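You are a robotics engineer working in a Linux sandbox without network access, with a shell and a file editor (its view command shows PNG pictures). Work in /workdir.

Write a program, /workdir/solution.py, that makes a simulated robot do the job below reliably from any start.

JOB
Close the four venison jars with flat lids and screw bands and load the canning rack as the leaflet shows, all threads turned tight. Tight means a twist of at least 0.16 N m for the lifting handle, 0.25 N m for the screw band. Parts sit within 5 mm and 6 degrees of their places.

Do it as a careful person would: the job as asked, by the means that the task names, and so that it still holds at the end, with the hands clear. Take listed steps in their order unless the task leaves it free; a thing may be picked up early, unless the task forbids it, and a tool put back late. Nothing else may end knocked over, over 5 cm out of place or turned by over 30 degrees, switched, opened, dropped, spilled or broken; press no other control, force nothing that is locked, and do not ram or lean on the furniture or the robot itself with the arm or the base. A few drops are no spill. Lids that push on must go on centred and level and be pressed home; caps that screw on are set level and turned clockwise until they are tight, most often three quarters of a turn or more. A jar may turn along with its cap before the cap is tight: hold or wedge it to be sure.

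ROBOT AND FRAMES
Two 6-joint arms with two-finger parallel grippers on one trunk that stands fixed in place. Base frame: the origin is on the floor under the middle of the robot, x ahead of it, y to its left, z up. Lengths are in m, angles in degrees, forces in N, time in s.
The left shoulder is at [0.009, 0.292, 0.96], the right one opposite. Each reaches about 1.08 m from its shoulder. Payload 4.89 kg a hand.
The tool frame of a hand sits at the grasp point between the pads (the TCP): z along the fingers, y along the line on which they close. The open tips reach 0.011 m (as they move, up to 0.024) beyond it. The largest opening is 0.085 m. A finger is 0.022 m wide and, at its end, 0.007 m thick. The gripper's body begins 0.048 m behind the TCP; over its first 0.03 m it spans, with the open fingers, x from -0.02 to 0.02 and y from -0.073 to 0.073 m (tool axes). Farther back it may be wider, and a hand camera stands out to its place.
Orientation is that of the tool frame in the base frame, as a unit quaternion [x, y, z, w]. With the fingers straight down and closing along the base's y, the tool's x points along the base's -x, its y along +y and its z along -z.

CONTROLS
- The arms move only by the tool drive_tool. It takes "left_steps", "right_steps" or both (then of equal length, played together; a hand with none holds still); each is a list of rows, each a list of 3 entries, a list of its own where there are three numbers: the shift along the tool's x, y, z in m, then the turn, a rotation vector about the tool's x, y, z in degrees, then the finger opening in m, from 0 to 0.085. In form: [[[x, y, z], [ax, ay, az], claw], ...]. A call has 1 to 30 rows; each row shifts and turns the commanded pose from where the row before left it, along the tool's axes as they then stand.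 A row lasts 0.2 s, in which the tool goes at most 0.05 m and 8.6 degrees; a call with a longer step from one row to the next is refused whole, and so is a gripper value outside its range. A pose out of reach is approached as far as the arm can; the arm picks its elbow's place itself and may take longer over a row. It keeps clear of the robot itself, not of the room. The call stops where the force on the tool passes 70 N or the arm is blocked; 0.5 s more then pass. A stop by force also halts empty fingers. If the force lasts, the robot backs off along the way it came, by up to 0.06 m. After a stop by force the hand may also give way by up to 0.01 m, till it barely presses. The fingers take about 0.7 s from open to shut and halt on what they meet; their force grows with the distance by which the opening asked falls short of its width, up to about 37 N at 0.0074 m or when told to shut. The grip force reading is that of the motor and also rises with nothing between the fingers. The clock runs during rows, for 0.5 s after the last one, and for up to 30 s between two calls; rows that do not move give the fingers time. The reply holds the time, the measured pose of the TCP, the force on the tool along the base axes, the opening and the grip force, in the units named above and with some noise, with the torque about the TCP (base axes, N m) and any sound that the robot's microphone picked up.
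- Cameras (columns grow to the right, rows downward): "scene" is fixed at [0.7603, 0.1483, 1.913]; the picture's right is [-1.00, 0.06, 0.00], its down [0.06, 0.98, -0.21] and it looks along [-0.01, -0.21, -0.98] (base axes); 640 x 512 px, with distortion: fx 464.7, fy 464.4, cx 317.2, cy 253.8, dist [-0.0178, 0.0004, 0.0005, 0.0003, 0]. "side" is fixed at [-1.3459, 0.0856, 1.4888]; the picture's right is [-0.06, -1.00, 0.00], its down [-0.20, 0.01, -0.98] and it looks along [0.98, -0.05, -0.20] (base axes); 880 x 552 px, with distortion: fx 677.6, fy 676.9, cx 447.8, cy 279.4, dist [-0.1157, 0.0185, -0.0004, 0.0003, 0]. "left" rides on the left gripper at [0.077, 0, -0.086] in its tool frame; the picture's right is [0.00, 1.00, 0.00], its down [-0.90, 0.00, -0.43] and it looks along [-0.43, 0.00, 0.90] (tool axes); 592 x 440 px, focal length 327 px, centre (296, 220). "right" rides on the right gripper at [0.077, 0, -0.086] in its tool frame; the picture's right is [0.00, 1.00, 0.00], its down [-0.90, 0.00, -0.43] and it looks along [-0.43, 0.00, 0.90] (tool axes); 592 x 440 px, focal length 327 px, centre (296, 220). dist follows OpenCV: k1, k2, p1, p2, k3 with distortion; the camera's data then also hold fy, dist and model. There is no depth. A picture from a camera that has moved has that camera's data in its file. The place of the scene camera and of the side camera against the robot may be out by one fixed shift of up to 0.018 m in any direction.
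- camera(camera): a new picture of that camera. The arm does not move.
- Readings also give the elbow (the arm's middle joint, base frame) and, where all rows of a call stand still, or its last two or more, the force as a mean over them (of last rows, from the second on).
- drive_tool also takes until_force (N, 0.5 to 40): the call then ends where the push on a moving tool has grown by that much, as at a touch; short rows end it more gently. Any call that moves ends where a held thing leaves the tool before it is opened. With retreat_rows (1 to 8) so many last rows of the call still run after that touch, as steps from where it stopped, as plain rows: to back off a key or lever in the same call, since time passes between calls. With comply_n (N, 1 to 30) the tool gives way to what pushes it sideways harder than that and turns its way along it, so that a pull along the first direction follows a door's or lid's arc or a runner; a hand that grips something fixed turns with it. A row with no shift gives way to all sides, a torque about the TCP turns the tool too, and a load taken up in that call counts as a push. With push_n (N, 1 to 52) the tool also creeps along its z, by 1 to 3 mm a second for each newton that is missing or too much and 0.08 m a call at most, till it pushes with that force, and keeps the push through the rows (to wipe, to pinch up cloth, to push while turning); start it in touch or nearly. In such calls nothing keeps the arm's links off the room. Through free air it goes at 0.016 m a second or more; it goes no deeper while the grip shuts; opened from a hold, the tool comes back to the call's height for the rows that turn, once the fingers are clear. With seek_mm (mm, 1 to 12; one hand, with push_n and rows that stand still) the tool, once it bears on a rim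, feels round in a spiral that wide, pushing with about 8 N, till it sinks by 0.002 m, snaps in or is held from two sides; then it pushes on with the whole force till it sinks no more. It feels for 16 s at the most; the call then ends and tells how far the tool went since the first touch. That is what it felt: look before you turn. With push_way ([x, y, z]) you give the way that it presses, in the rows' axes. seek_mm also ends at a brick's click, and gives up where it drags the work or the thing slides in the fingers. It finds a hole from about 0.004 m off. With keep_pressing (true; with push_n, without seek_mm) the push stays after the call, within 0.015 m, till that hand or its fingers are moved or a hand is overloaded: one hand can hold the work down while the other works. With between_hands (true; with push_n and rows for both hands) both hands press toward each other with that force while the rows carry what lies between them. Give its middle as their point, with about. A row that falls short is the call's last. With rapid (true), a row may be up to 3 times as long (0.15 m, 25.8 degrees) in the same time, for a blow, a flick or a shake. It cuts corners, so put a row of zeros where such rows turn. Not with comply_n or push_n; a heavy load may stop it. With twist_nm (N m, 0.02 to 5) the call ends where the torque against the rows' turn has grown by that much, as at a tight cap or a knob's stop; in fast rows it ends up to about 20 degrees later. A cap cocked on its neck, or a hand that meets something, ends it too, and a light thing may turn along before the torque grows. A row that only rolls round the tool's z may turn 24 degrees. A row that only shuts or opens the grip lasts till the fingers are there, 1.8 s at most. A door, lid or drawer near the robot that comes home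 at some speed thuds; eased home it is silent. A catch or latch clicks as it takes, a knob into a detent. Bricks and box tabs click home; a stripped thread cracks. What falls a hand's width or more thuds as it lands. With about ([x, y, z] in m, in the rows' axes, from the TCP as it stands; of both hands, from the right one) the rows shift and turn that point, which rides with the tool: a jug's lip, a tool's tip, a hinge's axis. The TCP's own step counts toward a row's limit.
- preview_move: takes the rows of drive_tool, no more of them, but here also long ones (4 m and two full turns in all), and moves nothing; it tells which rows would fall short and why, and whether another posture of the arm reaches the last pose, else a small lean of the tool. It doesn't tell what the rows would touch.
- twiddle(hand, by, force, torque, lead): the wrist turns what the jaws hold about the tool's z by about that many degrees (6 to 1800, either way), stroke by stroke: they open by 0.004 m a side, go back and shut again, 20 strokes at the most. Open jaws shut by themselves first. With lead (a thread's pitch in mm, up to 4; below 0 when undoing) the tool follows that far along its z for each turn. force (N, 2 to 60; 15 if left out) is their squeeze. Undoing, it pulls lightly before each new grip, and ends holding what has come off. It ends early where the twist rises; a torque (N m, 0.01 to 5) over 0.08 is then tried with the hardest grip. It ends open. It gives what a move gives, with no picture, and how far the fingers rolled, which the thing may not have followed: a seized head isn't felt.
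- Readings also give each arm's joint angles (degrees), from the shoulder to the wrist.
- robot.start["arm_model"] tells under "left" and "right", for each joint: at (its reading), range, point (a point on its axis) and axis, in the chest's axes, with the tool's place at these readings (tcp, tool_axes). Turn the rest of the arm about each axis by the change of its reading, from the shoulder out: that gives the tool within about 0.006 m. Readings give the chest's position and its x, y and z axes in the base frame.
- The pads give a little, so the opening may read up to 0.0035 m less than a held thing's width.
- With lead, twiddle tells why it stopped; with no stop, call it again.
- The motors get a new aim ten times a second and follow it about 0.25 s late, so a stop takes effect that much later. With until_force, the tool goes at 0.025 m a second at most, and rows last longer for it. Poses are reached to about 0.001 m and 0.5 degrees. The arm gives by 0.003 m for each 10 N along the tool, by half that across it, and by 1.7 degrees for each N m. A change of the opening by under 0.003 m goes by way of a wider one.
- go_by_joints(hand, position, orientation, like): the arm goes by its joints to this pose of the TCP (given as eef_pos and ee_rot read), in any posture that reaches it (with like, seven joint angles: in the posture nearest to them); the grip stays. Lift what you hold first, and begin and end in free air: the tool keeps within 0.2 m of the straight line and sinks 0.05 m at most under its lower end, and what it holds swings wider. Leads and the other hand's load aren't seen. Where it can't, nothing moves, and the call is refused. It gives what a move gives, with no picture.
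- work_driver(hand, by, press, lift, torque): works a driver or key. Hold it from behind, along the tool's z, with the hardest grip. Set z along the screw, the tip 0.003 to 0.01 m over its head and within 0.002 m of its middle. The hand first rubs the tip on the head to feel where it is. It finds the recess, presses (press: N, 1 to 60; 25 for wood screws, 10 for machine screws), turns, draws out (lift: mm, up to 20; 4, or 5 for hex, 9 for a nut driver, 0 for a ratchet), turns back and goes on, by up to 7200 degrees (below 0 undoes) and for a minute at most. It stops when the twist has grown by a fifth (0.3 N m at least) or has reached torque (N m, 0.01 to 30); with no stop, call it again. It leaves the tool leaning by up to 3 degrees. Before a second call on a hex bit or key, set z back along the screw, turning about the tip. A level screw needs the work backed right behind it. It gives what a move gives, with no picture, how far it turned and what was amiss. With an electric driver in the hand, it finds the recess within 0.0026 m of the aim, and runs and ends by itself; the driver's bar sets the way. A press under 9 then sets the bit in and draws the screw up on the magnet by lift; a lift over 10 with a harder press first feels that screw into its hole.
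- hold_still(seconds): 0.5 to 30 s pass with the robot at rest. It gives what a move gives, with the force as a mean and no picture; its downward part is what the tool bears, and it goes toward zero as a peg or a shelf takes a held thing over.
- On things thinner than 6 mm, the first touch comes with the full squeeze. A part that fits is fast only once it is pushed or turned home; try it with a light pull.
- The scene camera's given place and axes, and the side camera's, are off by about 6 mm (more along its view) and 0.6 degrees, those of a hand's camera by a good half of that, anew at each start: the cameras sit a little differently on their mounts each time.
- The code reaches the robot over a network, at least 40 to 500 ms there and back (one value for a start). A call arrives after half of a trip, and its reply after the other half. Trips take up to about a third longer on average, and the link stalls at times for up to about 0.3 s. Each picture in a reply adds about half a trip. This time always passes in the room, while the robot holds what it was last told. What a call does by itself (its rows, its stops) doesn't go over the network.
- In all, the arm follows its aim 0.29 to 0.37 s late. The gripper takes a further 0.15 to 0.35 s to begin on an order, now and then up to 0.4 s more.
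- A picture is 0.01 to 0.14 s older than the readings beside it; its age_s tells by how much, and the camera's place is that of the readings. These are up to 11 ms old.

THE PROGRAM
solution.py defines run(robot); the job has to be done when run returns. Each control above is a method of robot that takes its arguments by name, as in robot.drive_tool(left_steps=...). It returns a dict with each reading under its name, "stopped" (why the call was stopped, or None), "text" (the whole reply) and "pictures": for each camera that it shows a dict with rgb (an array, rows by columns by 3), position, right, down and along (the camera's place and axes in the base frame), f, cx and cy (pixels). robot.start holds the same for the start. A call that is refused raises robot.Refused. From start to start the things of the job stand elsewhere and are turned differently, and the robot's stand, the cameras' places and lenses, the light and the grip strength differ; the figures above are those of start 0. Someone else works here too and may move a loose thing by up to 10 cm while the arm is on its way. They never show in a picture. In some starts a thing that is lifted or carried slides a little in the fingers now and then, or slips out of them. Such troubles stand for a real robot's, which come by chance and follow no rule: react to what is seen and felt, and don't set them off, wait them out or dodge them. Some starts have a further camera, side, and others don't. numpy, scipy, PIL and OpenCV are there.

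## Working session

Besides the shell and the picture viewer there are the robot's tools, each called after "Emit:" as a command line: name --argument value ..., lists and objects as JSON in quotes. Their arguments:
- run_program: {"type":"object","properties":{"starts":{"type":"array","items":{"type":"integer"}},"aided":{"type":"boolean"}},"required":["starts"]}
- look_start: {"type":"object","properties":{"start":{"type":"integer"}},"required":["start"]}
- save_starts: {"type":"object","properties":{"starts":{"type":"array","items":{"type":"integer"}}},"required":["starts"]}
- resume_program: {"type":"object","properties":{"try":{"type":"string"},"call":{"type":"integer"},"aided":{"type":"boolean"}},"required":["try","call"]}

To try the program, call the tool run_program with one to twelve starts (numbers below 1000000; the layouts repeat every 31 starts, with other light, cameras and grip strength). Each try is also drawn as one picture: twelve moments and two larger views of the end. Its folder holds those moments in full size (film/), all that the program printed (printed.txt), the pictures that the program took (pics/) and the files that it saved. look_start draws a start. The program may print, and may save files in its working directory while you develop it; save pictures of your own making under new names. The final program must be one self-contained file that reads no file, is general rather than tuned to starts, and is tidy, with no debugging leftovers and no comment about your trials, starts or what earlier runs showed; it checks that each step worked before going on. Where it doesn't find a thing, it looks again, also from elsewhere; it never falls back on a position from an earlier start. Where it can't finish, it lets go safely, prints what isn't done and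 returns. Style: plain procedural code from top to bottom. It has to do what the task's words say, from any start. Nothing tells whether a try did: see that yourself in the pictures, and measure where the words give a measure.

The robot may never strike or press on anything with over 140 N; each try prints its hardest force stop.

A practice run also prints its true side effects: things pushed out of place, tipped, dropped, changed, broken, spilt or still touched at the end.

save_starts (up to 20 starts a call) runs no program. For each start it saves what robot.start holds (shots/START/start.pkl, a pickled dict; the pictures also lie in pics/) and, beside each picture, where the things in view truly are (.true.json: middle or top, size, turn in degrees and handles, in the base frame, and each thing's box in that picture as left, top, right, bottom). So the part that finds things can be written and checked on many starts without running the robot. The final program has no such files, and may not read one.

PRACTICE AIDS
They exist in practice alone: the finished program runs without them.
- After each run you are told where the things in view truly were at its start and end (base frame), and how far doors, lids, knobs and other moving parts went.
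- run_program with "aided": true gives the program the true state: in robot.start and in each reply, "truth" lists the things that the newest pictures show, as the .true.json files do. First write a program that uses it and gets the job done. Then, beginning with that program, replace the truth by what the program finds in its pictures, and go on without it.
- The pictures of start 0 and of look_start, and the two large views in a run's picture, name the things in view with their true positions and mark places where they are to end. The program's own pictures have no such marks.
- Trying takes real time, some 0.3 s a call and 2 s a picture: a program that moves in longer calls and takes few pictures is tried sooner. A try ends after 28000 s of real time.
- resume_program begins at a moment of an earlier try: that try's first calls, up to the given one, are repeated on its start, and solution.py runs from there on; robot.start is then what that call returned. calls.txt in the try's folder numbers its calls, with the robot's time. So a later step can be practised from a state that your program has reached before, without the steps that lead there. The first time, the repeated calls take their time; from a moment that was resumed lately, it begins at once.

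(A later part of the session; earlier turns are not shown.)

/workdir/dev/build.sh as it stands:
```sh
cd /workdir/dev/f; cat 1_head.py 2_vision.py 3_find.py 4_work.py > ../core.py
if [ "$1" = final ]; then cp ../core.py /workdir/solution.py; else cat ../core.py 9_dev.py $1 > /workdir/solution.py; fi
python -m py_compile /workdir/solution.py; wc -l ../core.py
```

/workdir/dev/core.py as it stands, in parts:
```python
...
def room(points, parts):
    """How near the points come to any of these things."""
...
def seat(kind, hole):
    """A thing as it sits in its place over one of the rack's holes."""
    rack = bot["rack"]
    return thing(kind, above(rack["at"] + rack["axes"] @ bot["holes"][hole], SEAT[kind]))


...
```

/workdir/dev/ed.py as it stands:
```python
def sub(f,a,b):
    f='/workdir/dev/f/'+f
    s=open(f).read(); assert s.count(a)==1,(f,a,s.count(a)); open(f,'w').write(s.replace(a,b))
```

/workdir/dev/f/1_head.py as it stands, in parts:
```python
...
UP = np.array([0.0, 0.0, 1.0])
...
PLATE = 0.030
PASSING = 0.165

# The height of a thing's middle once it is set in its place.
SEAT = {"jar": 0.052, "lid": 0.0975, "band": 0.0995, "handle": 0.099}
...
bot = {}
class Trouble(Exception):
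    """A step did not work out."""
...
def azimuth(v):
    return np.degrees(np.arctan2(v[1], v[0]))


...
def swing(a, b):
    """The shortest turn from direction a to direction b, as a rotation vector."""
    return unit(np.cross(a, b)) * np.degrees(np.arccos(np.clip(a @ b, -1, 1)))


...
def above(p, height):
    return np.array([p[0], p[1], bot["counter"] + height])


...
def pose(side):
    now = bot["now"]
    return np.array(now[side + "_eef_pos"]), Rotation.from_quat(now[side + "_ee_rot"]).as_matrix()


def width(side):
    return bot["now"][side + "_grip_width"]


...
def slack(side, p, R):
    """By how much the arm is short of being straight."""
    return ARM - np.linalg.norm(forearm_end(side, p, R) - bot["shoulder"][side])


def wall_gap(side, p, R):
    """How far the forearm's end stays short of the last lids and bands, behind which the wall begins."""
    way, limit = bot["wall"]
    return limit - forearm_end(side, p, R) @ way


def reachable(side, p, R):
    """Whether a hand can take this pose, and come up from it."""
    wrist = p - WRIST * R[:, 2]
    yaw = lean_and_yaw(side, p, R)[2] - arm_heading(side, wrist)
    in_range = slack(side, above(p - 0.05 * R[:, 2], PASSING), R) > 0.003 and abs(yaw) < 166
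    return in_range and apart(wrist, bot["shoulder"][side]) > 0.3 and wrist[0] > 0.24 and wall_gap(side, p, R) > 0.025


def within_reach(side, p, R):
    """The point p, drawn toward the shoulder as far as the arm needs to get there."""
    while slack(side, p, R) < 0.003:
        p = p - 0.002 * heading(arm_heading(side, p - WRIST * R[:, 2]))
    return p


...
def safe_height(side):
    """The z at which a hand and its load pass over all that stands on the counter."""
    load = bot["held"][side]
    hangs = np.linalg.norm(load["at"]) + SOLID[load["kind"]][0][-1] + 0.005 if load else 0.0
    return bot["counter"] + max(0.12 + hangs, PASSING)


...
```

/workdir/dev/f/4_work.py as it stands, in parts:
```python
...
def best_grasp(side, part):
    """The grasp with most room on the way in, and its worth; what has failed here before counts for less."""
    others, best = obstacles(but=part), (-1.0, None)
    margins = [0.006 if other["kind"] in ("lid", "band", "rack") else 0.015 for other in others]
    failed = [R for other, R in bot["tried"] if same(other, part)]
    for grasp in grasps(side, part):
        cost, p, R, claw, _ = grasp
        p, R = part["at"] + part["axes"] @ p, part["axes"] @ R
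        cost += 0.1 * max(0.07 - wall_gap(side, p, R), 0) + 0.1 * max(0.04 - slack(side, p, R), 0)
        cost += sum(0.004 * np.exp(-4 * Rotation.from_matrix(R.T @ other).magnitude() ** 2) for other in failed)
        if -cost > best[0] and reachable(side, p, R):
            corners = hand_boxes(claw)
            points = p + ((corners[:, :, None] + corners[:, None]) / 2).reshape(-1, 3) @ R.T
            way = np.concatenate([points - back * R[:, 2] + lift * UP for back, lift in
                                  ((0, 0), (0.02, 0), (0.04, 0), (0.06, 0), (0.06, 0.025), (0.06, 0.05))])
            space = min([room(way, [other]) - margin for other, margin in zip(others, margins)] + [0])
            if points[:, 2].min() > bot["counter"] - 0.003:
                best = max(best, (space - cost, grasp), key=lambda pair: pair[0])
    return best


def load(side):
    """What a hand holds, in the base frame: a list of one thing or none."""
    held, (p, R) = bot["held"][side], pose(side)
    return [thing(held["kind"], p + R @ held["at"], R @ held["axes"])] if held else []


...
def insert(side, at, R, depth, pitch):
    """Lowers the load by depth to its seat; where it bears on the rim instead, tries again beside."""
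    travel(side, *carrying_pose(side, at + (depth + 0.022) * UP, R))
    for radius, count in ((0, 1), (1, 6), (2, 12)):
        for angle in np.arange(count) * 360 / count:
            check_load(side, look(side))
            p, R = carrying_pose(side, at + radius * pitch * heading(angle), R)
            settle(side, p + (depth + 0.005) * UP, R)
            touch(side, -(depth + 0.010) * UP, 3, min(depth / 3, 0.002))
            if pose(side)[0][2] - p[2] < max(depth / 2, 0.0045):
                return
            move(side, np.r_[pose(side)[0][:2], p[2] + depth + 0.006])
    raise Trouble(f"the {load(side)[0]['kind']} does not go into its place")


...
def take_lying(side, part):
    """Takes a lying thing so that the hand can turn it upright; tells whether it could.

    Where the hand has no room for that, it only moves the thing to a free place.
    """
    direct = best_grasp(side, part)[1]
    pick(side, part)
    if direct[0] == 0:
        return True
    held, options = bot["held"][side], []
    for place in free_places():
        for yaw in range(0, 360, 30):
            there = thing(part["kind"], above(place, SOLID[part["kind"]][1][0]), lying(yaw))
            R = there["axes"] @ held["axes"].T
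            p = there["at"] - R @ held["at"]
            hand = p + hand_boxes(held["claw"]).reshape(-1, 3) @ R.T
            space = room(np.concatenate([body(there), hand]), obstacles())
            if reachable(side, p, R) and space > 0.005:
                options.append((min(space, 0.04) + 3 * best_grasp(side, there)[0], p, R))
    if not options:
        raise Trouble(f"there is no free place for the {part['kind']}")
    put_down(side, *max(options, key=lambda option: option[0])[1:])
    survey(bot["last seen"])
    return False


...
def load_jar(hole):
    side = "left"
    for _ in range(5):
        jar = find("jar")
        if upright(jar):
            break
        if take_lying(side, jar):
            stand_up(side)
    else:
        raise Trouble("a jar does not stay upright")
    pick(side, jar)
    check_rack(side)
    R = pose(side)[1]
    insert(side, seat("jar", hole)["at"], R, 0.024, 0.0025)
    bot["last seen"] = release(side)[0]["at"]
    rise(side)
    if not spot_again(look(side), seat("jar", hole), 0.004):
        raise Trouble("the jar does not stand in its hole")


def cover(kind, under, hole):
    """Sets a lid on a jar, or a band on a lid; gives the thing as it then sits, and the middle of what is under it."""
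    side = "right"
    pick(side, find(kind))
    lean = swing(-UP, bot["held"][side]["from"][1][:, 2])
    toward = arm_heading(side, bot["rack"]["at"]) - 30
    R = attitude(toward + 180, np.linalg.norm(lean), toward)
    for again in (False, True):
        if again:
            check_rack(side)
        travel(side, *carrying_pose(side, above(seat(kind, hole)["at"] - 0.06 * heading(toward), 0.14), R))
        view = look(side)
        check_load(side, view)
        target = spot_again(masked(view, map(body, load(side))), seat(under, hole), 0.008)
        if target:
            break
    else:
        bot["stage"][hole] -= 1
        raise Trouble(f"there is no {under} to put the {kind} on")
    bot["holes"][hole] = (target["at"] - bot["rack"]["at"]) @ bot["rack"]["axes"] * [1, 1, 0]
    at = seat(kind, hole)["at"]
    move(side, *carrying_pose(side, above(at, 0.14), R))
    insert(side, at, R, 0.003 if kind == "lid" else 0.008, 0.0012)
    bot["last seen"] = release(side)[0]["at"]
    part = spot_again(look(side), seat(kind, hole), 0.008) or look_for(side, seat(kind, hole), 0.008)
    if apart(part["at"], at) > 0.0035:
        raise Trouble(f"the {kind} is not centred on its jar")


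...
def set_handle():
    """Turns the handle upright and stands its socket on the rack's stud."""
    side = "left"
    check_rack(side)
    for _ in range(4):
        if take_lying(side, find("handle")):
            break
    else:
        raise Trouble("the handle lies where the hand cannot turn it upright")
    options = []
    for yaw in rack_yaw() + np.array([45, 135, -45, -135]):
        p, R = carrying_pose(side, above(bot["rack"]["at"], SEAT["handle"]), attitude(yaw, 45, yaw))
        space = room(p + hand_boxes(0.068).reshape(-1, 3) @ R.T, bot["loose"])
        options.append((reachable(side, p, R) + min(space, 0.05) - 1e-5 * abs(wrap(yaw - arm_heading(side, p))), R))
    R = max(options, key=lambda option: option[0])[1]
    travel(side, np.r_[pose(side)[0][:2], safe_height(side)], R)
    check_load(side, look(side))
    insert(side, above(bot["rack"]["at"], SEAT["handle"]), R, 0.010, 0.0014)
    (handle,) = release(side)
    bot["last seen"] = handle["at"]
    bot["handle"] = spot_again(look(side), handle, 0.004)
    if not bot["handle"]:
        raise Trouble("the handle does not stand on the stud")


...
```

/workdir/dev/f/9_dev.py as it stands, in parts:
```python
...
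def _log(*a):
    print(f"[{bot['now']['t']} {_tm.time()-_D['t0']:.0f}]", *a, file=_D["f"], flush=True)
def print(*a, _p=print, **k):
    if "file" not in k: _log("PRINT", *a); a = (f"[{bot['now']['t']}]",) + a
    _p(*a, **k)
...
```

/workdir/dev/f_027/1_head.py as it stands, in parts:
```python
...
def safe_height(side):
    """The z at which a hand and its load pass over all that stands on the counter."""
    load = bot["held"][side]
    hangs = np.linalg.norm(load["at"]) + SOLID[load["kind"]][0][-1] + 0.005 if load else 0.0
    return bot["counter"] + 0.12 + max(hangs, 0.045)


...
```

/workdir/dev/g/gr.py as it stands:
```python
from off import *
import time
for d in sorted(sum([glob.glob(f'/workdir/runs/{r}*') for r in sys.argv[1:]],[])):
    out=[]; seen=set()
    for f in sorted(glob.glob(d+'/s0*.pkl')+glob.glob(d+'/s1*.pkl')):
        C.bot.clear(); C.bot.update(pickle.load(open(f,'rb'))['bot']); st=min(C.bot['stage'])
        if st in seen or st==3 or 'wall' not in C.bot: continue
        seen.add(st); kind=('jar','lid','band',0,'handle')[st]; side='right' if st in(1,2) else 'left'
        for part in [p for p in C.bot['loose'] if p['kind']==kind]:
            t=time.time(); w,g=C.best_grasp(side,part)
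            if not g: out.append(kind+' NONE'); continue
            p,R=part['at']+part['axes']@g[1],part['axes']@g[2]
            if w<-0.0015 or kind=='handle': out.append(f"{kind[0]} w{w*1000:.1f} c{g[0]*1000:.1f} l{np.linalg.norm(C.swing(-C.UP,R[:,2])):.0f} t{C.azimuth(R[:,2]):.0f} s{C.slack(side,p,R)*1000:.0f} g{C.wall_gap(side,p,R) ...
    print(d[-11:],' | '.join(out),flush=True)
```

View /workdir/dev/a.png

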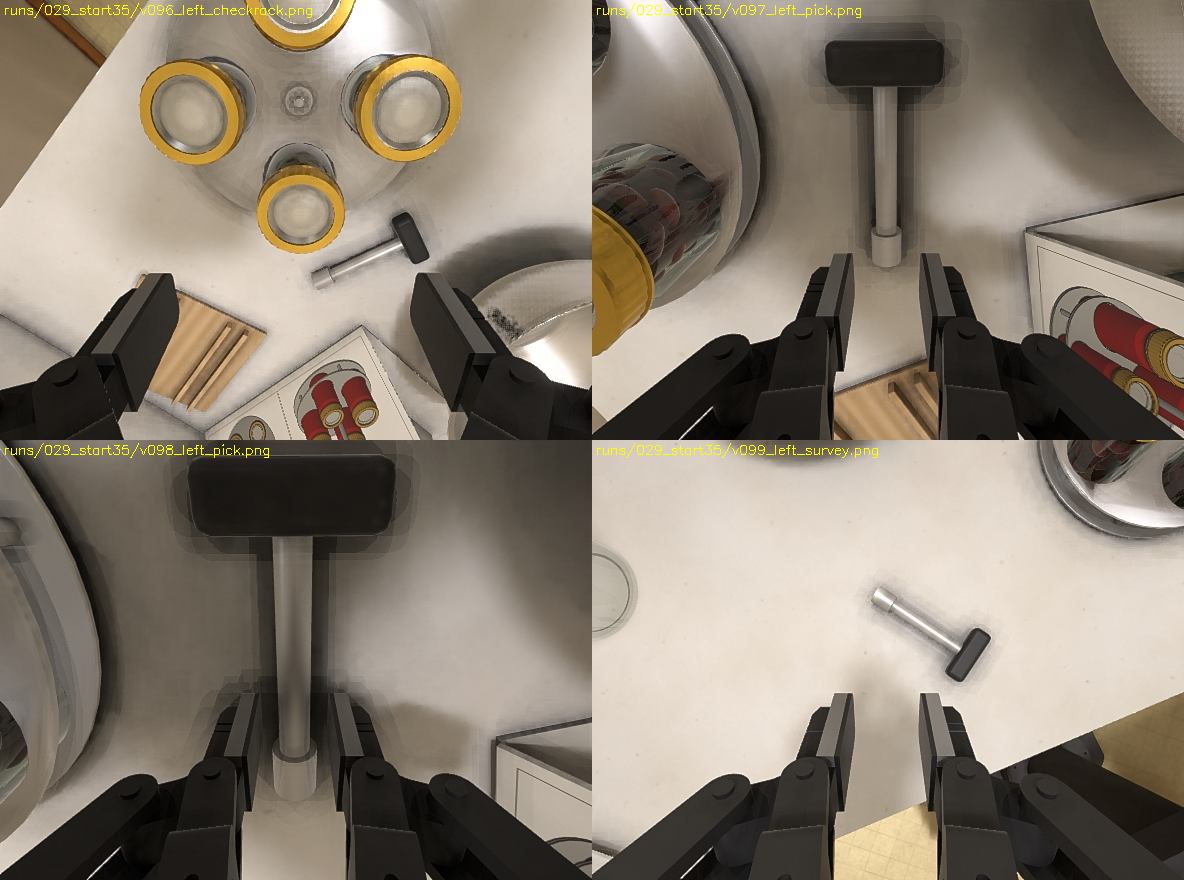

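```bash
cd /workdir; export PYTHONPATH=$PYTHONPATH:/workdir/dev; cat > /tmp/e6.py <<'E'
from ed import sub
sub('1_head.py','''    """Whether a hand can take this pose, and come up from it."""
''','''    """Whether a hand can take this pose, and draw back from it."""
''')
sub('1_head.py','''slack(side, above(p - 0.05 * R[:, 2], PASSING), R) > 0.003 and''','''min(slack(side, p, R), slack(side, p - 0.06 * R[:, 2], R)) > 0.005 and''')
sub('1_head.py','''max(0.12 + hangs, PASSING)''','''0.12 + max(hangs, 0.045)''')
sub('1_head.py','''PASSING = 0.165
''','')
sub('4_work.py','''            points = p + ((corners[:, :, None] + corners[:, None]) / 2).reshape(-1, 3) @ R.T
            way = np.concatenate([points - back * R[:, 2] + lift * UP for back, lift in
                                  ((0, 0), (0.02, 0), (0.04, 0), (0.06, 0), (0.06, 0.025), (0.06, 0.05))])
            space = min([room(way, [other]) - margin for other, margin in zip(others, margins)] + [0])
            if points[:, 2].min() > bot["counter"] - 0.003:
''','''            hand = ((corners[:, :, None] + corners[:, None]) / 2).reshape(-1, 3) @ R.T
            way = np.concatenate([hand + within_reach(side, p - back * R[:, 2] + lift * UP, R) for back, lift in
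                                  ((0, 0), (0.02, 0), (0.04, 0), (0.06, 0), (0.06, 0.025), (0.06, 0.05))])
            space = min([room(way, [other]) - margin for other, margin in zip(others, margins)] + [0])
            if way[:, 2].min() > bot["counter"] - 0.003:
''')
E
python /tmp/e6.py; bash dev/build.sh; python dev/g/gr.py 026 029_start35 029_start37; cat > dev/g/t7.py <<'E'
from off import *
import collections
D=collections.Counter()
for d in sorted(glob.glob(f'/workdir/runs/02[89]*')):
    seen=set()
    for f in sorted(glob.glob(d+'/s0*.pkl')):
        C.bot.clear(); C.bot.update(pickle.load(open(f,'rb'))['bot']); st=min(C.bot['stage'])
        if st in seen or st not in (1,) or 'wall' not in C.bot: continue
        seen.add(st)
        for part in [p for p in C.bot['loose'] if p['kind']=='lid']:
            w,g=C.best_grasp('right',part); p,R=part['at']+part['axes']@g[1],part['axes']@g[2]
            if C.wall_gap('right',p,R)<0.09 or C.slack('right',p,R)<0.05: print(d[-7:],f"w{w*1000:.1f} l{np.linalg.norm(C.swing(-C.UP,R[:,2])):.0f} t{C.azimuth(R[:,2]):.0f} s{C.slack('right',p,R)*1000:.0f} g{C.wall_gap('right',p,R)*1000:.0f}",end=' | ')
E
python dev/g/t7.py
```

```text
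1208 ../core.py
/026_start0 
/026_start1 
026_start10 
026_start11 
026_start12 
026_start13 
026_start14 
026_start15 
/026_start5 
/026_start7 
/026_start8 
/026_start9 
029_start35 h w-14.9 c13.0 l0 t0 s34 g410
029_start37 h w0.0 c0.0 l45 t-45 s369 g811
start22 w-0.5 l33 t-8 s41 g70 | start22 w-0.2 l25 t-11 s94 g69 | start22 w-0.1 l26 t-4 s45 g116 | start24 w-0.8 l42 t-15 s79 g77 | start24 w-0.4 l34 t-17 s140 g84 | start24 w-0.1 l26 t-10 s47 g100 | start25 w-0.9 l42 t-15 s176 g68 | start25 w-1.0 l42 t-24 s74 g72 | start25 w-0.1 l26 t-7 s72 g85 | start26 w-0.4 l33 t-14 s64 g75 | start26 w-0.4 l33 t-17 s139 g84 | start27 w-0.8 l42 t-11 s73 g76 | start27 w-0.4 l33 t-13 s133 g81 | start27 w-0.1 l26 t-6 s43 g99 | start28 w-0.8 l42 t-8 s97 g71 | start28 w-0.8 l42 t-12 s172 g76 | start29 w-0.4 l34 t-16 s45 g86 | start29 w-0.1 l26 t-20 s89 g72 | start30 w-0.8 l42 t-14 s56 g77 | start30 w-0.7 l34 t-29 s90 g73 | start30 w-0.1 l26 t-9 s46 g105 | start47 w-0.8 l42 t-14 s73 g85 | start47 w-0.4 l26 t-29 s91 g70 | start47 w-0.1 l26 t-9 s49 g110 | start50 w-0.4 l26 t-29 s62 g69 | start51 w-0.8 l42 t-8 s77 g79 | start51 w-0.4 l34 t-11 s134 g78 | start23 w-0.4 l34 t-20 s229 g85 | start23 w-0.4 l34 t-15 s159 g74 | start27 w-0.8 l42 t-11 s73 g76 | start27 w-0.4 l33 t-13 s133 g80 | start27 w-0.1 l26 t-6 s43 g100 | start32 w-0.4 l34 t-22 s193 g75 | start32 w-0.4 l34 t-17 s127 g74 | start33 w-0.4 l33 t-18 s106 g80 | start33 w-0.1 l26 t-22 s154 g77 | start34 w-1.3 l42 t-17 s34 g85 | start34 w-0.4 l33 t-20 s85 g73 | start35 w-1.3 l42 t-3 s44 g101 | start35 w-0.1 l26 t-19 s43 g73 | start36 w-0.4 l33 t-17 s127 g85 | start36 w-0.1 l25 t-22 s168 g72 | start37 w-0.1 l26 t-19 s85 g82 | start38 w-0.8 l42 t-14 s45 g96 | start38 w-0.1 l26 t-16 s78 g81 | start38 w-0.4 l34 t-9 s46 g141 | start39 w-0.4 l26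 t-29 s149 g70 | start39 w-0.7 l34 t-26 s91 g73 | start40 w-1.0 l42 t-24 s63 g78 | start40 w-0.8 l42 t-16 s162 g74 | start51 w-0.8 l42 t-8 s77 g75 | start51 w-0.4 l34 t-11 s135 g72 | 
```

```bash
cd /workdir; for d in runs/02[04689]*; do [ -f $d/log.txt ] && grep -B6 "PRINT.*slipped" $d/log.txt | grep "grip 0\|left the tool\|SOUND\|slipped" | cut -c1-150 | sed "s#^#${d#runs/} #"; done; grep -l -i "slip\|left the tool" runs/0[01]*/printed.txt runs/020*/printed.txt; python - <<'E'
import glob,re,numpy as np
# slides: change of the load's place in the tool between checks within one hold
for d in sorted(glob.glob('/workdir/runs/02[689]*')):
    last=None
    for l in open(d+'/log.txt'):
        if 'grip 0' in l: last=None
        m=re.search(r'load (\w+) .*tool \[(.*)\]',l)
        if m:
            v=np.array(m.group(2).split(),float); k=m.group(1)
            exp={'jar':(0,22),'lid':(-5,16),'band':(-6.5,15),'handle':(30,52)}[k]
            if abs(v[0]-exp[0])>3 or abs(v[2]-exp[1])>4:
                if last is None: print(d[-11:],l[:8],k,v)
                last=v
E
```

```text
026_start1 [290.5 1055]   grip 0.0 0.0601 29.8
026_start1 [293.8]   #70 move<pick left {} [0.3853, 0.0432, 1.0431] F [0.2, -0.2, -0.7] M [0.01, -0.05, -0.02] w 0.0 row 3 (left hand): the held thing left the t
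026_start1 [293.8 1058] PRINT While loading a jar: the jar slipped out of the fingers.
029_start36 [337.0 967]   grip 0.0 0.0593 29.6
029_start36 [340.8]   #98 move<pick left {} [0.3979, 0.0923, 1.0449] F [-0.7, 1.2, -0.5] M [-0.02, 0.0, 0.01] w 0.0 row 3 (left hand): the held thing left the too
029_start36 [340.8 972] PRINT While loading a jar: the jar slipped out of the fingers.
029_start51 [994.8 1990]   grip 0.0 0.0542 31.7
029_start51 [997.2 1994] SOUND ['heard: thud']
029_start51 [999.5]   #336 move<rise right {} [0.8966, -0.0148, 1.081] F [-0.4, 1.2, -0.8] M [0.03, -0.02, 0.01] w 0.0 row 4 (right hand): the held thing left the
029_start51 [999.5 1994] PRINT While laying a lid: the lid slipped out of the fingers.
runs/019_start2/printed.txt
runs/020_start10/printed.txt
runs/020_start3/printed.txt
runs/020_start4/printed.txt
runs/020_start5/printed.txt
runs/020_start6/printed.txt
runs/020_start7/printed.txt
runs/020_start8/printed.txt
runs/020_start9/printed.txt
026_start13 [506.5 1 jar [ 0.4 -0.2 27.6]
026_start13 [849.1 1 lid [-8.3 -0.3 20.8]
/026_start7 [1728.7  handle [26.3 -0.5 54.7]
028_start22 [458.4 1 jar [ 0.1  0.2 27.3]
028_start22 [1310.2  handle [26.9  0.2 53.2]
028_start27 [1410.1  band [-3.2  0.  11.8]
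028_start50 [1331.3  handle [25.9  0.2 59.3]
028_start51 [331.9 1 jar [-1.  -0.5 27.3]
028_start51 [615.4 1 jar [-0.3 -0.5 31. ]
029_start37 [1841.0  handle [23.8  0.1 56.4]
029_start51 [363.9 1 jar [ 8.7  0.3 23.8]
029_start51 [1721.6  handle [24.3 -0.4 54.8]
```

```bash
cd /workdir; grep -h -i -B3 "slip" runs/019_start2/printed.txt runs/020*/printed.txt | cut -c1-170 | head -50; grep -B5 "PRINT.*slipped" runs/027_start18/log.txt | cut -c1-150 | head -24; grep -h "heard" runs/02[0-9]*/log.txt | sed 's/.*SOUND//' | sort | uniq -c
```

```text
[408.9]   #156 touch<pick left {'until_force': 6} [0.4129, 0.1995, 0.9817] F [0.2, -0.4, -0.3] M [-0.03, 0.03, -0.01] w 0.0853 
[410.1 666] look v043_left_pick
[410.1 666]   again jar -> jar [0.4127 0.1995 0.9603] az -180 tilt 0.0 e 0.51 c 0.68 err [-0.3 -0.5  0.3] ttilt 0 moved [-0.1 -0.2  0.1]
[413.0 669]   grip 0.0 0.0596 34.2
[416.1]   #161 move<pick left {} [0.4137, 0.1989, 1.0445] F [0.4, -0.1, 0.9] M [0.02, 0.0, 0.0] w 0.0 row 3 (left hand): the held thing left the tool;
[416.1 672] PRINT While loading a jar: the jar slipped out of the fingers.
--
[453.5 728] look v047_left_pick
[453.5 728]   again jar -> jar [0.4214 0.2217 0.9602] az -180 tilt 0.0 e 0.51 c 0.64 err [ 0.4 -0.3  0.2] ttilt 0 moved [ 0.1 -0.3  0.5]
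[456.4 730]   grip 0.0 0.0595 34.9
[460.3 735] FAULT jar 0.164 [0.4232 0.223  1.1054]
[460.3 738] SOUND ['heard: thud']
[464.6 738] PRINT While loading a jar: the jar slipped out of the fingers.
--
[650.8]   #289 touch<pick right {'until_force': 6} [0.8841, -0.273, 0.9506] F [0.2, -0.2, 0.0] M [-0.01, 0.0, 0.0] w 0.0687 
[655.2 923] look v066_right_pick
[655.2 924]   again lid -> lid [ 0.8854 -0.2741  0.9342] az -180 tilt 0.0 e 0.71 c 1.00 err [ 0.4 -0.1  2.2] ttilt 0 moved [ 0.  -0.2  0.2]
[657.5 926]   grip 0.0 0.0538 34.6
[660.0 928] FAULT lid 0.076 [ 0.8655 -0.2656  1.0091]
[663.9 930] PRINT While laying a lid: the lid slipped out of the fingers.
      6  ['heard: thud']
```

```bash
cd /workdir; export PYTHONPATH=$PYTHONPATH:/workdir/dev; cat > /tmp/e7.py <<'E'
from ed import sub
sub('4_work.py','''    """Lowers the load by depth to its seat; where it bears on the rim instead, tries again beside."""
''','''    """Lowers the load by depth to its seat, trying again beside where it bears on the rim; tells whether it sank."""
''')
sub('4_work.py','''< max(depth / 2, 0.0045):
                return
''','''< max(depth / 2, 0.0045):
                return True
''')
sub('4_work.py','''    raise Trouble(f"the {load(side)[0]['kind']} does not go into its place")
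''','''    return False
''')
sub('4_work.py','''    R = pose(side)[1]
    insert(side, seat("jar", hole)["at"], R, 0.024, 0.0025)
''','''    if not insert(side, seat("jar", hole)["at"], pose(side)[1], 0.024, 0.0025):
        raise Trouble("the jar does not go into its hole")
''')
sub('4_work.py','''    """Sets a lid on a jar, or a band on a lid; gives the thing as it then sits, and the middle of what is under it."""
''','''    """Sets a lid on a jar, or a band on a lid. If what is under it is amiss, that step is to be done again."""
''')
sub('4_work.py','''    insert(side, at, R, 0.003 if kind == "lid" else 0.008, 0.0012)
''','''    if not insert(side, at, R, 0.003 if kind == "lid" else 0.008, 0.0012):
        bot["stage"][hole] -= 1
        raise Trouble(f"the {kind} does not go onto the {under}")
''')
sub('4_work.py','''    insert(side, above(bot["rack"]["at"], SEAT["handle"]), R, 0.010, 0.0014)
''','''    if not insert(side, above(bot["rack"]["at"], SEAT["handle"]), R, 0.010, 0.0014):
        raise Trouble("the handle does not go onto the stud")
''')
E
python /tmp/e7.py; cat > dev/f/x_early.py <<'E'

# ---- fault injection (development only): early drops, about every second first pick
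_F = {"done": set()}
def _fault(k):
    h = "left" if "left_steps" in k else "right"; held = bot["held"][h]; rows = k[h + "_steps"]
    if "rng" not in _F:
        _F["rng"] = np.random.default_rng(int(abs(bot["now"]["left_eef_pos"][0] * 1e4) + abs(bot["now"]["right_eef_pos"][1] * 1e6)))
        bot["patience"] = 34
    if not held or len(k) > 1: return k
    if "far" not in held:
        key = (held["kind"], tuple(bot["stage"])); g = _F["rng"]
        held["far"] = g.uniform(0.02, 0.075) if key not in _F["done"] and g.random() < _P[held["kind"]] else 1e9
        _F["done"].add(key)
    for i, r in enumerate(rows):
        held["way"] = held.get("way", 0) + np.linalg.norm(r[0])
        if held["way"] > held["far"]:
            _log("FAULT", held["kind"], round(held["way"], 3), pose(h)[0]); held["far"] = 1e9
            w = min(width(h) + 0.008, 0.085)
            return {h + "_steps": rows[:i] + [[r[0], r[1], w]] + [[[0, 0, 0], [0, 0, 0], w]] * 4 + [[[0, 0, 0], [0, 0, 0], 0.0]] * 7}
    return k
_P = {"jar": 0.4, "lid": 0.6, "band": 0.6, "handle": 1}
E
bash dev/build.sh x_early.py
```

```text
1211 ../core.py
```

Emit:
run_program --starts '[35,37,41,42,43,44,45,46]' --aided true

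```text
start 35: the program ran to its end; ended at 4285 s after 922 calls; force stops 0; side effects: none; picture: runs/032_start35/film.png
truly, at the start (base frame, m): canning rack middle [0.667, 0.0, 0.938], turned -43.0 degrees; venison jar middle [0.495, 0.127, 0.96], turned -28.0 degrees; flat lid middle [0.953, -0.084, 0.932], turned -31.0 degrees; venison jar middle [0.614, 0.179, 0.96], turned 30.0 degrees; flat lid middle [1.026, -0.128, 0.932], turned -31.0 degrees; venison jar middle [0.51, 0.261, 0.96], turned 83.0 degrees; flat lid middle [0.907, -0.159, 0.932], turned -31.0 degrees; venison jar middle [0.679, 0.311, 0.96], turned 146.0 degrees; flat lid middle [0.98, -0.204, 0.932], turned -31.0 degrees; lifting handle middle [0.824, 0.074, 0.923], turned 31.0 degrees; screw band middle [0.752, -0.166, 0.922], turned -63.0 degrees; screw band middle [0.811, -0.234, 0.922], turned -41.0 degrees; screw band middle [0.876, -0.318, 0.922], turned 151.0 degrees; screw band middle [0.806, -0.089, 0.922], turned -41.0 degrees
truly, at the end (base frame, m): canning rack middle [0.667, 0.0, 0.938], turned -43.0 degrees; venison jar middle [0.67, -0.064, 0.966], turned -8.0 degrees; flat lid middle [0.73, 0.002, 1.011], turned -25.0 degrees; venison jar middle [0.731, 0.002, 0.966], turned 35.0 degrees; flat lid middle [0.669, -0.065, 1.011], turned -33.0 degrees; venison jar middle [0.666, 0.064, 0.966], turned 86.0 degrees; flat lid middle [0.862, -0.187, 0.921], turned 96.0 degrees; venison jar middle [0.6, -0.001, 0.966], turned 147.0 degrees; flat lid middle [0.665, 0.064, 1.011], turned -30.0 degrees; lifting handle middle [0.824, 0.074, 0.923], turned 31.0 degrees; screw band middle [0.752, -0.166, 0.922], turned -63.0 degrees; screw band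 middle [0.811, -0.234, 0.922], turned -41.0 degrees; screw band middle [0.876, -0.318, 0.922], turned 151.0 degrees; screw band middle [0.806, -0.089, 0.922], turned -41.0 degrees
[262.5] While loading a jar: the left arm met something on its way.
[424.9] While loading a jar: the jar slipped out of the fingers.
[590.4] While laying a lid: the lid slipped out of the fingers.
[757.1] While laying a lid: the lid slipped out of the fingers.
[880.7] While laying a lid: a lid is no longer where it was.
[950.1] While laying a lid: a lid is no longer where it was.
[1048.5] While laying a lid: the fingers did not close on the lid.
[1127.5] While laying a lid: the lid slipped out of the fingers.
[1759.9] While laying a lid: no loose lid is to be seen.
[2402.7] While laying a lid: no loose lid is to be seen.
[3015.4] While laying a lid: no loose lid is to be seen.
[3639.4] While laying a lid: no loose lid is to be seen.
[4233.9] While laying a lid: no loose lid is to be seen.
[4284.8] Not done: laying a lid and what follows it.

start 37: the program ran to its end; ended at 4359 s after 835 calls; force stops 0; side effects: none; picture: runs/032_start37/film.png
truly, at the start (base frame, m): canning rack middle [0.679, 0.023, 0.938], turned -43.0 degrees; venison jar middle [0.49, 0.129, 0.96], turned -70.0 degrees; flat lid middle [0.964, -0.092, 0.932], turned -57.0 degrees; venison jar middle [0.581, 0.2, 0.96], turned 37.0 degrees; flat lid middle [1.012, -0.164, 0.932], turned -57.0 degrees; venison jar middle [0.464, 0.326, 0.96], turned 93.0 degrees; flat lid middle [0.891, -0.14, 0.932], turned -57.0 degrees; venison jar middle [0.646, 0.347, 0.96], turned -179.0 degrees; flat lid middle [0.938, -0.212, 0.932], turned -57.0 degrees; lifting handle middle [0.751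, 0.171, 0.923], turned 43.0 degrees; screw band middle [0.738, -0.158, 0.922], turned -64.0 degrees; screw band middle [0.807, -0.242, 0.922], turned -32.0 degrees; screw band middle [0.884, -0.313, 0.922], turned -26.0 degrees; screw band middle [0.81, -0.069, 0.922], turned -37.0 degrees
truly, at the end (base frame, m): canning rack middle [0.679, 0.023, 0.938], turned -43.0 degrees; venison jar middle [0.68, -0.043, 0.966], turned -51.0 degrees; flat lid middle [0.68, -0.043, 1.011], turned -48.0 degrees; venison jar middle [0.745, 0.025, 0.966], turned 47.0 degrees; flat lid middle [0.677, 0.088, 1.011], turned -42.0 degrees; venison jar middle [0.615, 0.021, 0.966], turned 89.0 degrees; flat lid middle [0.745, 0.025, 1.011], turned -50.0 degrees; venison jar middle [0.677, 0.088, 0.966], turned 176.0 degrees; flat lid middle [0.875, -0.232, 0.916], turned -47.0 degrees; lifting handle middle [0.751, 0.171, 0.923], turned 43.0 degrees; screw band middle [0.738, -0.158, 0.922], turned -64.0 degrees; screw band middle [0.807, -0.242, 0.922], turned -32.0 degrees; screw band middle [0.884, -0.313, 0.922], turned -26.0 degrees; screw band middle [0.81, -0.069, 0.922], turned -37.0 degrees
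[325.4] While loading a jar: the jar slipped out of the fingers.
[434.9] While loading a jar: the jar slipped out of the fingers.
[597.0] While laying a lid: the lid slipped out of the fingers.
[707.5] While laying a lid: the lid slipped out of the fingers.
[823.3] While laying a lid: the lid slipped out of the fingers.
[1552.3] While laying a lid: no loose lid is to be seen.
[2261.4] While laying a lid: no loose lid is to be seen.
[2924.9] While laying a lid: no loose lid is to be seen.
[3638.1] While laying a lid: no loose lid is to be seen.
[4291.4] While laying a lid: no loose lid is to be seen.
[4358.8] Not done: laying a lid and what follows it.

start 41: the program ran to its end; ended at 2819 s after 1226 calls; force stops 0; side effects: none; picture: runs/032_start41/film.png
truly, at the start (base frame, m): canning rack middle [0.633, 0.107, 0.938], turned -44.0 degrees; venison jar middle [0.473, 0.245, 0.96], turned -36.0 degrees; flat lid middle [0.927, -0.008, 0.932], turned -48.0 degrees; venison jar middle [0.606, 0.331, 0.96], turned 44.0 degrees; flat lid middle [0.985, -0.072, 0.932], turned -48.0 degrees; venison jar middle [0.436, 0.37, 0.96], turned -161.0 degrees; flat lid middle [0.862, -0.067, 0.932], turned -48.0 degrees; venison jar middle [0.675, 0.454, 0.96], turned 167.0 degrees; flat lid middle [0.92, -0.131, 0.932], turned -48.0 degrees; lifting handle middle [0.715, 0.25, 0.923], turned 44.0 degrees; screw band middle [0.695, -0.075, 0.922], turned -50.0 degrees; screw band middle [0.759, -0.148, 0.922], turned -29.0 degrees; screw band middle [0.852, -0.21, 0.922], turned 178.0 degrees; screw band middle [0.818, 0.031, 0.922], turned -52.0 degrees; steel mixing bowl middle [0.863, 0.368, 0.976], turned -45.0 degrees
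truly, at the end (base frame, m): canning rack middle [0.633, 0.107, 0.938], turned -44.0 degrees; venison jar middle [0.7, 0.109, 0.966], turned -82.0 degrees; flat lid middle [0.7, 0.109, 1.011], turned -94.0 degrees; venison jar middle [0.636, 0.043, 0.966], turned -16.0 degrees; flat lid middle [0.571, 0.106, 1.011], turned -89.0 degrees; venison jar middle [0.634, 0.174, 0.966], turned 139.0 degrees; flat lid middle [0.634, 0.173, 1.011], turned 44.0 degrees; venison jar middle [0.57, 0.106, 0.966], turned 109.0 degrees; flat lid middle [0.636, 0.043, 1.011], turned -155.0 degrees; lifting handle middle [0.633, 0.107, 1.009], turned -132.0 degrees; screw band middle [0.7, 0.109, 1.008], turned 159.0 degrees; screw band middle [0.634, 0.174, 1.008], turned -157.0 degrees; screw band middle [0.57, 0.106, 1.008], turned 56.0 degrees; screw band middle [0.636, 0.043, 1.008], turned 162.0 degrees
[414.5] While loading a jar: the jar slipped out of the fingers.
[521.9] While laying a lid: the lid slipped out of the fingers.
[638.2] While laying a lid: the lid slipped out of the fingers.
[685.1] While laying a lid: the lid is not between the fingers.
[725.7] While laying a lid: the lid is not between the fingers.
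[835.9] While laying a lid: a lid is no longer where it was.
[890.8] While laying a lid: a lid is no longer where it was.
[956.8] While laying a lid: a lid is no longer where it was.
[1009.9] While laying a lid: a lid is no longer where it was.
[1053.7] While laying a lid: a lid is no longer where it was.
[1119.0] While laying a lid: a lid is no longer where it was.
[1180.4] While laying a lid: a lid is no longer where it was.
[1251.9] While laying a lid: the lid slipped out of the fingers.
[1368.8] While laying a lid: the lid slipped out of the fingers.
[1423.8] While laying a lid: the lid is not between the fingers.
[1473.5] While laying a lid: the lid is not between the fingers.
[1519.1] While laying a lid: the lid is not between the fingers.
[1573.8] While laying a lid: the lid slipped out of the fingers.
[1627.9] While laying a lid: the right arm falls short of its aim.
[1679.8] While laying a lid: the lid is not between the fingers.
[1906.3] While screwing a band on: the band slipped out of the fingers.
[2065.8] While screwing a band on: the band slipped out of the fingers.
[2209.2] While screwing a band on: the band slipped out of the fingers.
[2575.4] While fitting the handle: the handle slipped out of the fingers.
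[2818.8] Done.

start 42: the program ran to its end; ended at 4980 s after 916 calls; force stops 0; side effects: none; picture: runs/032_start42/film.png
truly, at the start (base frame, m): canning rack middle [0.644, 0.052, 0.938], turned -38.0 degrees; venison jar middle [0.46, 0.111, 0.96], turned -52.0 degrees; flat lid middle [0.938, -0.057, 0.932], turned -49.0 degrees; venison jar middle [0.554, 0.202, 0.96], turned 22.0 degrees; flat lid middle [0.994, -0.122, 0.932], turned -49.0 degrees; venison jar middle [0.478, 0.271, 0.96], turned 100.0 degrees; flat lid middle [0.871, -0.115, 0.932], turned -49.0 degrees; venison jar middle [0.639, 0.371, 0.96], turned -178.0 degrees; flat lid middle [0.927, -0.18, 0.932], turned -49.0 degrees; lifting handle middle [0.716, 0.206, 0.923], turned 43.0 degrees; screw band middle [0.734, -0.124, 0.922], turned -47.0 degrees; screw band middle [0.783, -0.188, 0.922], turned -47.0 degrees; screw band middle [0.847, -0.268, 0.922], turned -67.0 degrees; screw band middle [0.818, -0.033, 0.922], turned -48.0 degrees
truly, at the end (base frame, m): canning rack middle [0.644, 0.052, 0.938], turned -38.0 degrees; venison jar middle [0.653, -0.013, 0.966], turned -26.0 degrees; flat lid middle [0.652, -0.013, 1.011], turned -41.0 degrees; venison jar middle [0.707, 0.059, 0.966], turned 40.0 degrees; flat lid middle [0.635, 0.115, 1.011], turned -36.0 degrees; venison jar middle [0.634, 0.115, 0.966], turned 106.0 degrees; flat lid middle [0.708, 0.059, 1.011], turned -38.0 degrees; venison jar middle [0.579, 0.043, 0.966], turned -180.0 degrees; flat lid middle [0.831, -0.22, 0.925], turned 175.0 degrees; lifting handle middle [0.716, 0.206, 0.923], turned 43.0 degrees; screw band middle [0.734, -0.124, 0.922], turned -47.0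 degrees; screw band middle [0.782, -0.187, 0.922], turned -47.0 degrees; screw band middle [0.847, -0.27, 0.922], turned -66.0 degrees; screw band middle [0.818, -0.033, 0.922], turned -48.0 degrees; kitchen scale tare button middle [0.452, 0.699, 0.933], slid to -0.0 (shut 0.0, open 0.002)
truly, parts that move: kitchen scale tare button slides from 0 (shut) to 2 (open) mm: -0 at the start, -0 to -0 on the way, -0 at the end
[378.2] While loading a jar: the jar slipped out of the fingers.
[604.6] While laying a lid: the lid slipped out of the fingers.
[729.1] While laying a lid: the lid slipped out of the fingers.
[1476.0] While laying a lid: no loose lid is to be seen.
[2200.3] While laying a lid: no loose lid is to be seen.
[2895.2] While laying a lid: no loose lid is to be seen.
[3619.6] While laying a lid: no loose lid is to be seen.
[4263.4] While laying a lid: no loose lid is to be seen.
[4921.2] While laying a lid: no loose lid is to be seen.
[4980.3] Not done: laying a lid and what follows it.

start 43: the program ran to its end; ended at 2211 s after 934 calls; force stops 1, the hardest at 70 N; side effects: none; picture: runs/032_start43/film.png
truly, at the start (base frame, m): canning rack middle [0.657, -0.008, 0.938], turned -45.0 degrees; venison jar middle [0.455, 0.06, 0.96], turned -39.0 degrees; flat lid middle [0.971, -0.095, 0.932], turned -54.0 degrees; venison jar middle [0.57, 0.143, 0.96], turned 27.0 degrees; flat lid middle [1.021, -0.165, 0.932], turned -54.0 degrees; venison jar middle [0.483, 0.193, 0.96], turned 113.0 degrees; flat lid middle [0.899, -0.146, 0.932], turned -54.0 degrees; venison jar middle [0.671, 0.307, 0.96], turned 136.0 degrees; flat lid middle [0.949, -0.216, 0.932], turned -54.0 degrees; lifting handle middle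 [0.716, 0.136, 0.923], turned 43.0 degrees; screw band middle [0.721, -0.195, 0.922], turned -51.0 degrees; screw band middle [0.817, -0.223, 0.922], turned -30.0 degrees; screw band middle [0.86, -0.318, 0.922], turned 0.0 degrees; screw band middle [0.795, -0.107, 0.922], turned -46.0 degrees
truly, at the end (base frame, m): canning rack middle [0.657, -0.008, 0.938], turned -45.0 degrees; venison jar middle [0.659, -0.071, 0.966], turned -61.0 degrees; flat lid middle [0.659, -0.071, 1.011], turned -168.0 degrees; venison jar middle [0.723, -0.006, 0.966], turned -11.0 degrees; flat lid middle [0.594, -0.007, 1.011], turned -90.0 degrees; venison jar middle [0.659, 0.058, 0.966], turned 74.0 degrees; flat lid middle [0.723, -0.006, 1.011], turned 179.0 degrees; venison jar middle [0.594, -0.007, 0.966], turned 85.0 degrees; flat lid middle [0.659, 0.058, 1.011], turned -91.0 degrees; lifting handle middle [0.657, -0.008, 1.009], turned -130.0 degrees; screw band middle [0.659, -0.071, 1.008], turned -176.0 degrees; screw band middle [0.659, 0.058, 1.008], turned -165.0 degrees; screw band middle [0.594, -0.007, 1.008], turned -122.0 degrees; screw band middle [0.723, -0.006, 1.008], turned -179.0 degrees; kitchen scale tare button middle [0.452, 0.629, 0.933], slid to -0.0 (shut 0.0, open 0.002); kitchen scale middle [0.474, 0.728, 0.923], turned -45.0 degrees
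truly, parts that move: kitchen scale tare button slides from 0 (shut) to 2 (open) mm: -0 at the start, -0 to -0 on the way, -0 at the end
[432.0] While loading a jar: the jar slipped out of the fingers.
[549.5] While laying a lid: the lid slipped out of the fingers.
[608.8] While laying a lid: the fingers did not close on the lid.
[733.6] While laying a lid: the lid slipped out of the fingers.
[787.7] While laying a lid: the lid is not between the fingers.
[846.4] While laying a lid: the lid is not between the fingers.
[1042.7] While laying a lid: the lid slipped out of the fingers.
[1265.0] While screwing a band on: the band slipped out of the fingers.
[1425.5] While screwing a band on: the band slipped out of the fingers.
[1580.0] While screwing a band on: the band slipped out of the fingers.
[1963.8] While fitting the handle: the handle slipped out of the fingers.
[2211.4] Done.

start 44: the program ran to its end; ended at 2011 s after 926 calls; force stops 0; side effects: none; picture: runs/032_start44/film.png
truly, at the start (base frame, m): canning rack middle [0.646, 0.06, 0.938], turned -41.0 degrees; venison jar middle [0.459, 0.119, 0.96], turned -71.0 degrees; flat lid middle [0.914, -0.069, 0.932], turned -37.0 degrees; venison jar middle [0.562, 0.21, 0.96], turned 20.0 degrees; flat lid middle [0.983, -0.12, 0.932], turned -37.0 degrees; venison jar middle [0.49, 0.277, 0.96], turned 103.0 degrees; flat lid middle [0.861, -0.14, 0.932], turned -37.0 degrees; venison jar middle [0.66, 0.36, 0.96], turned 153.0 degrees; flat lid middle [0.93, -0.191, 0.932], turned -37.0 degrees; lifting handle middle [0.716, 0.206, 0.923], turned 43.0 degrees; screw band middle [0.711, -0.151, 0.922], turned -44.0 degrees; screw band middle [0.796, -0.204, 0.922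], turned -43.0 degrees; screw band middle [0.845, -0.283, 0.922], turned -41.0 degrees; screw band middle [0.859, 0.019, 0.922], turned -60.0 degrees; steel mixing bowl middle [0.863, 0.297, 0.976], turned -45.0 degrees
truly, at the end (base frame, m): canning rack middle [0.646, 0.06, 0.938], turned -41.0 degrees; venison jar middle [0.651, -0.003, 0.966], turned -99.0 degrees; flat lid middle [0.651, -0.003, 1.011], turned -89.0 degrees; venison jar middle [0.711, 0.066, 0.966], turned -21.0 degrees; flat lid middle [0.583, 0.057, 1.011], turned -76.0 degrees; venison jar middle [0.642, 0.127, 0.966], turned 55.0 degrees; flat lid middle [0.71, 0.066, 1.011], turned -87.0 degrees; venison jar middle [0.583, 0.056, 0.966], turned 101.0 degrees; flat lid middle [0.642, 0.128, 1.011], turned -1.0 degrees; lifting handle middle [0.646, 0.06, 1.009], turned -146.0 degrees; screw band middle [0.711, 0.066, 1.008], turned 174.0 degrees; screw band middle [0.642, 0.127, 1.008], turned -178.0 degrees; screw band middle [0.583, 0.056, 1.008], turned -163.0 degrees; screw band middle [0.651, -0.003, 1.008], turned 154.0 degrees
[358.0] While loading a jar: the jar slipped out of the fingers.
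[508.9] While laying a lid: the lid slipped out of the fingers.
[623.4] While laying a lid: the lid slipped out of the fingers.
[681.9] While laying a lid: the lid is not between the fingers.
[810.5] While laying a lid: the lid slipped out of the fingers.
[984.1] While screwing a band on: the band slipped out of the fingers.
[1144.4] While screwing a band on: the band slipped out of the fingers.
[1302.8] While screwing a band on: the band slipped out of the fingers.
[1778.9] While fitting the handle: the handle slipped out of the fingers.
[2011.3] Done.

start 45: the program ran to its end; ended at 4241 s after 858 calls; force stops 0; side effects: none; picture: runs/032_start45/film.png
truly, at the start (base frame, m): canning rack middle [0.609, 0.156, 0.938], turned -46.0 degrees; venison jar middle [0.429, 0.255, 0.96], turned -52.0 degrees; flat lid middle [0.865, 0.052, 0.932], turned -34.0 degrees; venison jar middle [0.545, 0.323, 0.96], turned -2.0 degrees; flat lid middle [0.936, 0.004, 0.932], turned -34.0 degrees; venison jar middle [0.435, 0.402, 0.96], turned 121.0 degrees; flat lid middle [0.816, -0.02, 0.932], turned -34.0 degrees; venison jar middle [0.559, 0.484, 0.96], turned 159.0 degrees; flat lid middle [0.887, -0.069, 0.932], turned -34.0 degrees; lifting handle middle [0.681, 0.312, 0.923], turned 43.0 degrees; screw band middle [0.657, -0.028, 0.922], turned -44.0 degrees; screw band middle [0.742, -0.097, 0.922], turned 115.0 degrees; screw band middle [0.816, -0.165, 0.922], turned -32.0 degrees; screw band middle [0.738, 0.059, 0.922], turned -45.0 degrees; steel mixing bowl middle [0.827, 0.403, 0.976], turned -45.0 degrees
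truly, at the end (base frame, m): canning rack middle [0.609, 0.156, 0.938], turned -46.0 degrees; venison jar middle [0.607, 0.091, 0.966], turned -48.0 degrees; flat lid middle [0.607, 0.091, 1.011], turned -94.0 degrees; venison jar middle [0.674, 0.155, 0.966], turned -1.0 degrees; flat lid middle [0.881, -0.008, 0.922], turned -54.0 degrees; venison jar middle [0.61, 0.22, 0.966], turned 101.0 degrees; flat lid middle [0.674, 0.155, 1.011], turned -22.0 degrees; venison jar middle [0.545, 0.159, 0.966], turned 134.0 degrees; flat lid middle [0.609, 0.22, 1.011], turned -21.0 degrees; lifting handle middle [0.681, 0.312, 0.923], turned 43.0 degrees; screw band middle [0.657, -0.028, 0.922], turned -44.0 degrees; screw band middle [0.742, -0.097, 0.922], turned 115.0 degrees; screw band middle [0.816, -0.165, 0.922], turned -32.0 degrees; screw band middle [0.738, 0.059, 0.922], turned -45.0 degrees
[236.8] While loading a jar: a jar is no longer where it was.
[560.6] While laying a lid: the lid slipped out of the fingers.
[616.5] While laying a lid: the lid is not between the fingers.
[672.4] While laying a lid: the lid is not between the fingers.
[805.3] While laying a lid: the lid slipped out of the fingers.
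[921.0] While laying a lid: the lid slipped out of the fingers.
[1564.7] While laying a lid: no loose lid is to be seen.
[2247.8] While laying a lid: no loose lid is to be seen.
[2877.2] While laying a lid: no loose lid is to be seen.
[3564.9] While laying a lid: no loose lid is to be seen.
[4177.1] While laying a lid: no loose lid is to be seen.
[4240.9] Not done: laying a lid and what follows it.

start 46: the program ran to its end; ended at 1899 s after 868 calls; force stops 0; side effects: none; picture: runs/032_start46/film.png
truly, at the start (base frame, m): canning rack middle [0.612, 0.017, 0.938], turned -48.0 degrees; venison jar middle [0.432, 0.102, 0.96], turned -44.0 degrees; flat lid middle [0.891, -0.061, 0.932], turned -42.0 degrees; venison jar middle [0.524, 0.176, 0.96], turned -3.0 degrees; flat lid middle [0.955, -0.118, 0.932], turned -42.0 degrees; venison jar middle [0.434, 0.236, 0.96], turned 41.0 degrees; flat lid middle [0.833, -0.127, 0.932], turned -42.0 degrees; venison jar middle [0.473, 0.327, 0.96], turned 175.0 degrees; flat lid middle [0.897, -0.184, 0.932], turned -42.0 degrees; lifting handle middle [0.681, 0.171, 0.923], turned 43.0 degrees; screw band middle [0.687, -0.158, 0.922], turned -38.0 degrees; screw band middle [0.73, -0.242, 0.922], turned -39.0 degrees; screw band middle [0.838, -0.281, 0.922], turned 158.0 degrees; screw band middle [0.738, -0.082, 0.922], turned -45.0 degrees; ribbed draining board middle [0.894, -0.123, 0.922], turned -42.0 degrees
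truly, at the end (base frame, m): canning rack middle [0.612, 0.017, 0.938], turned -48.0 degrees; venison jar middle [0.61, -0.048, 0.966], turned -72.0 degrees; flat lid middle [0.611, -0.047, 1.011], turned -85.0 degrees; venison jar middle [0.679, 0.014, 0.966], turned -45.0 degrees; flat lid middle [0.548, 0.022, 1.011], turned -86.0 degrees; venison jar middle [0.618, 0.081, 0.966], turned -36.0 degrees; flat lid middle [0.679, 0.015, 1.011], turned -87.0 degrees; venison jar middle [0.549, 0.022, 0.966], turned 125.0 degrees; flat lid middle [0.618, 0.081, 1.011], turned -83.0 degrees; lifting handle middle [0.612, 0.017, 1.009], turned -133.0 degrees; screw band middle [0.61, -0.048, 1.008], turned -162.0 degrees; screw band middle [0.618, 0.081, 1.008], turned -166.0 degrees; screw band middle [0.549, 0.022, 1.008], turned 29.0 degrees; screw band middle [0.679, 0.014, 1.008], turned -179.0 degrees; measuring jug middle [0.7, 0.587, 0.986], turned 115.0 degrees
[272.9] While loading a jar: the jar slipped out of the fingers.
[467.1] While loading a jar: a jar is no longer where it was.
[631.3] While laying a lid: the lid slipped out of the fingers.
[749.1] While laying a lid: the lid slipped out of the fingers.
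[920.3] While screwing a band on: the band slipped out of the fingers.
[1180.5] While screwing a band on: the band slipped out of the fingers.
[1670.6] While fitting the handle: the handle slipped out of the fingers.
[1898.7] Done.
```

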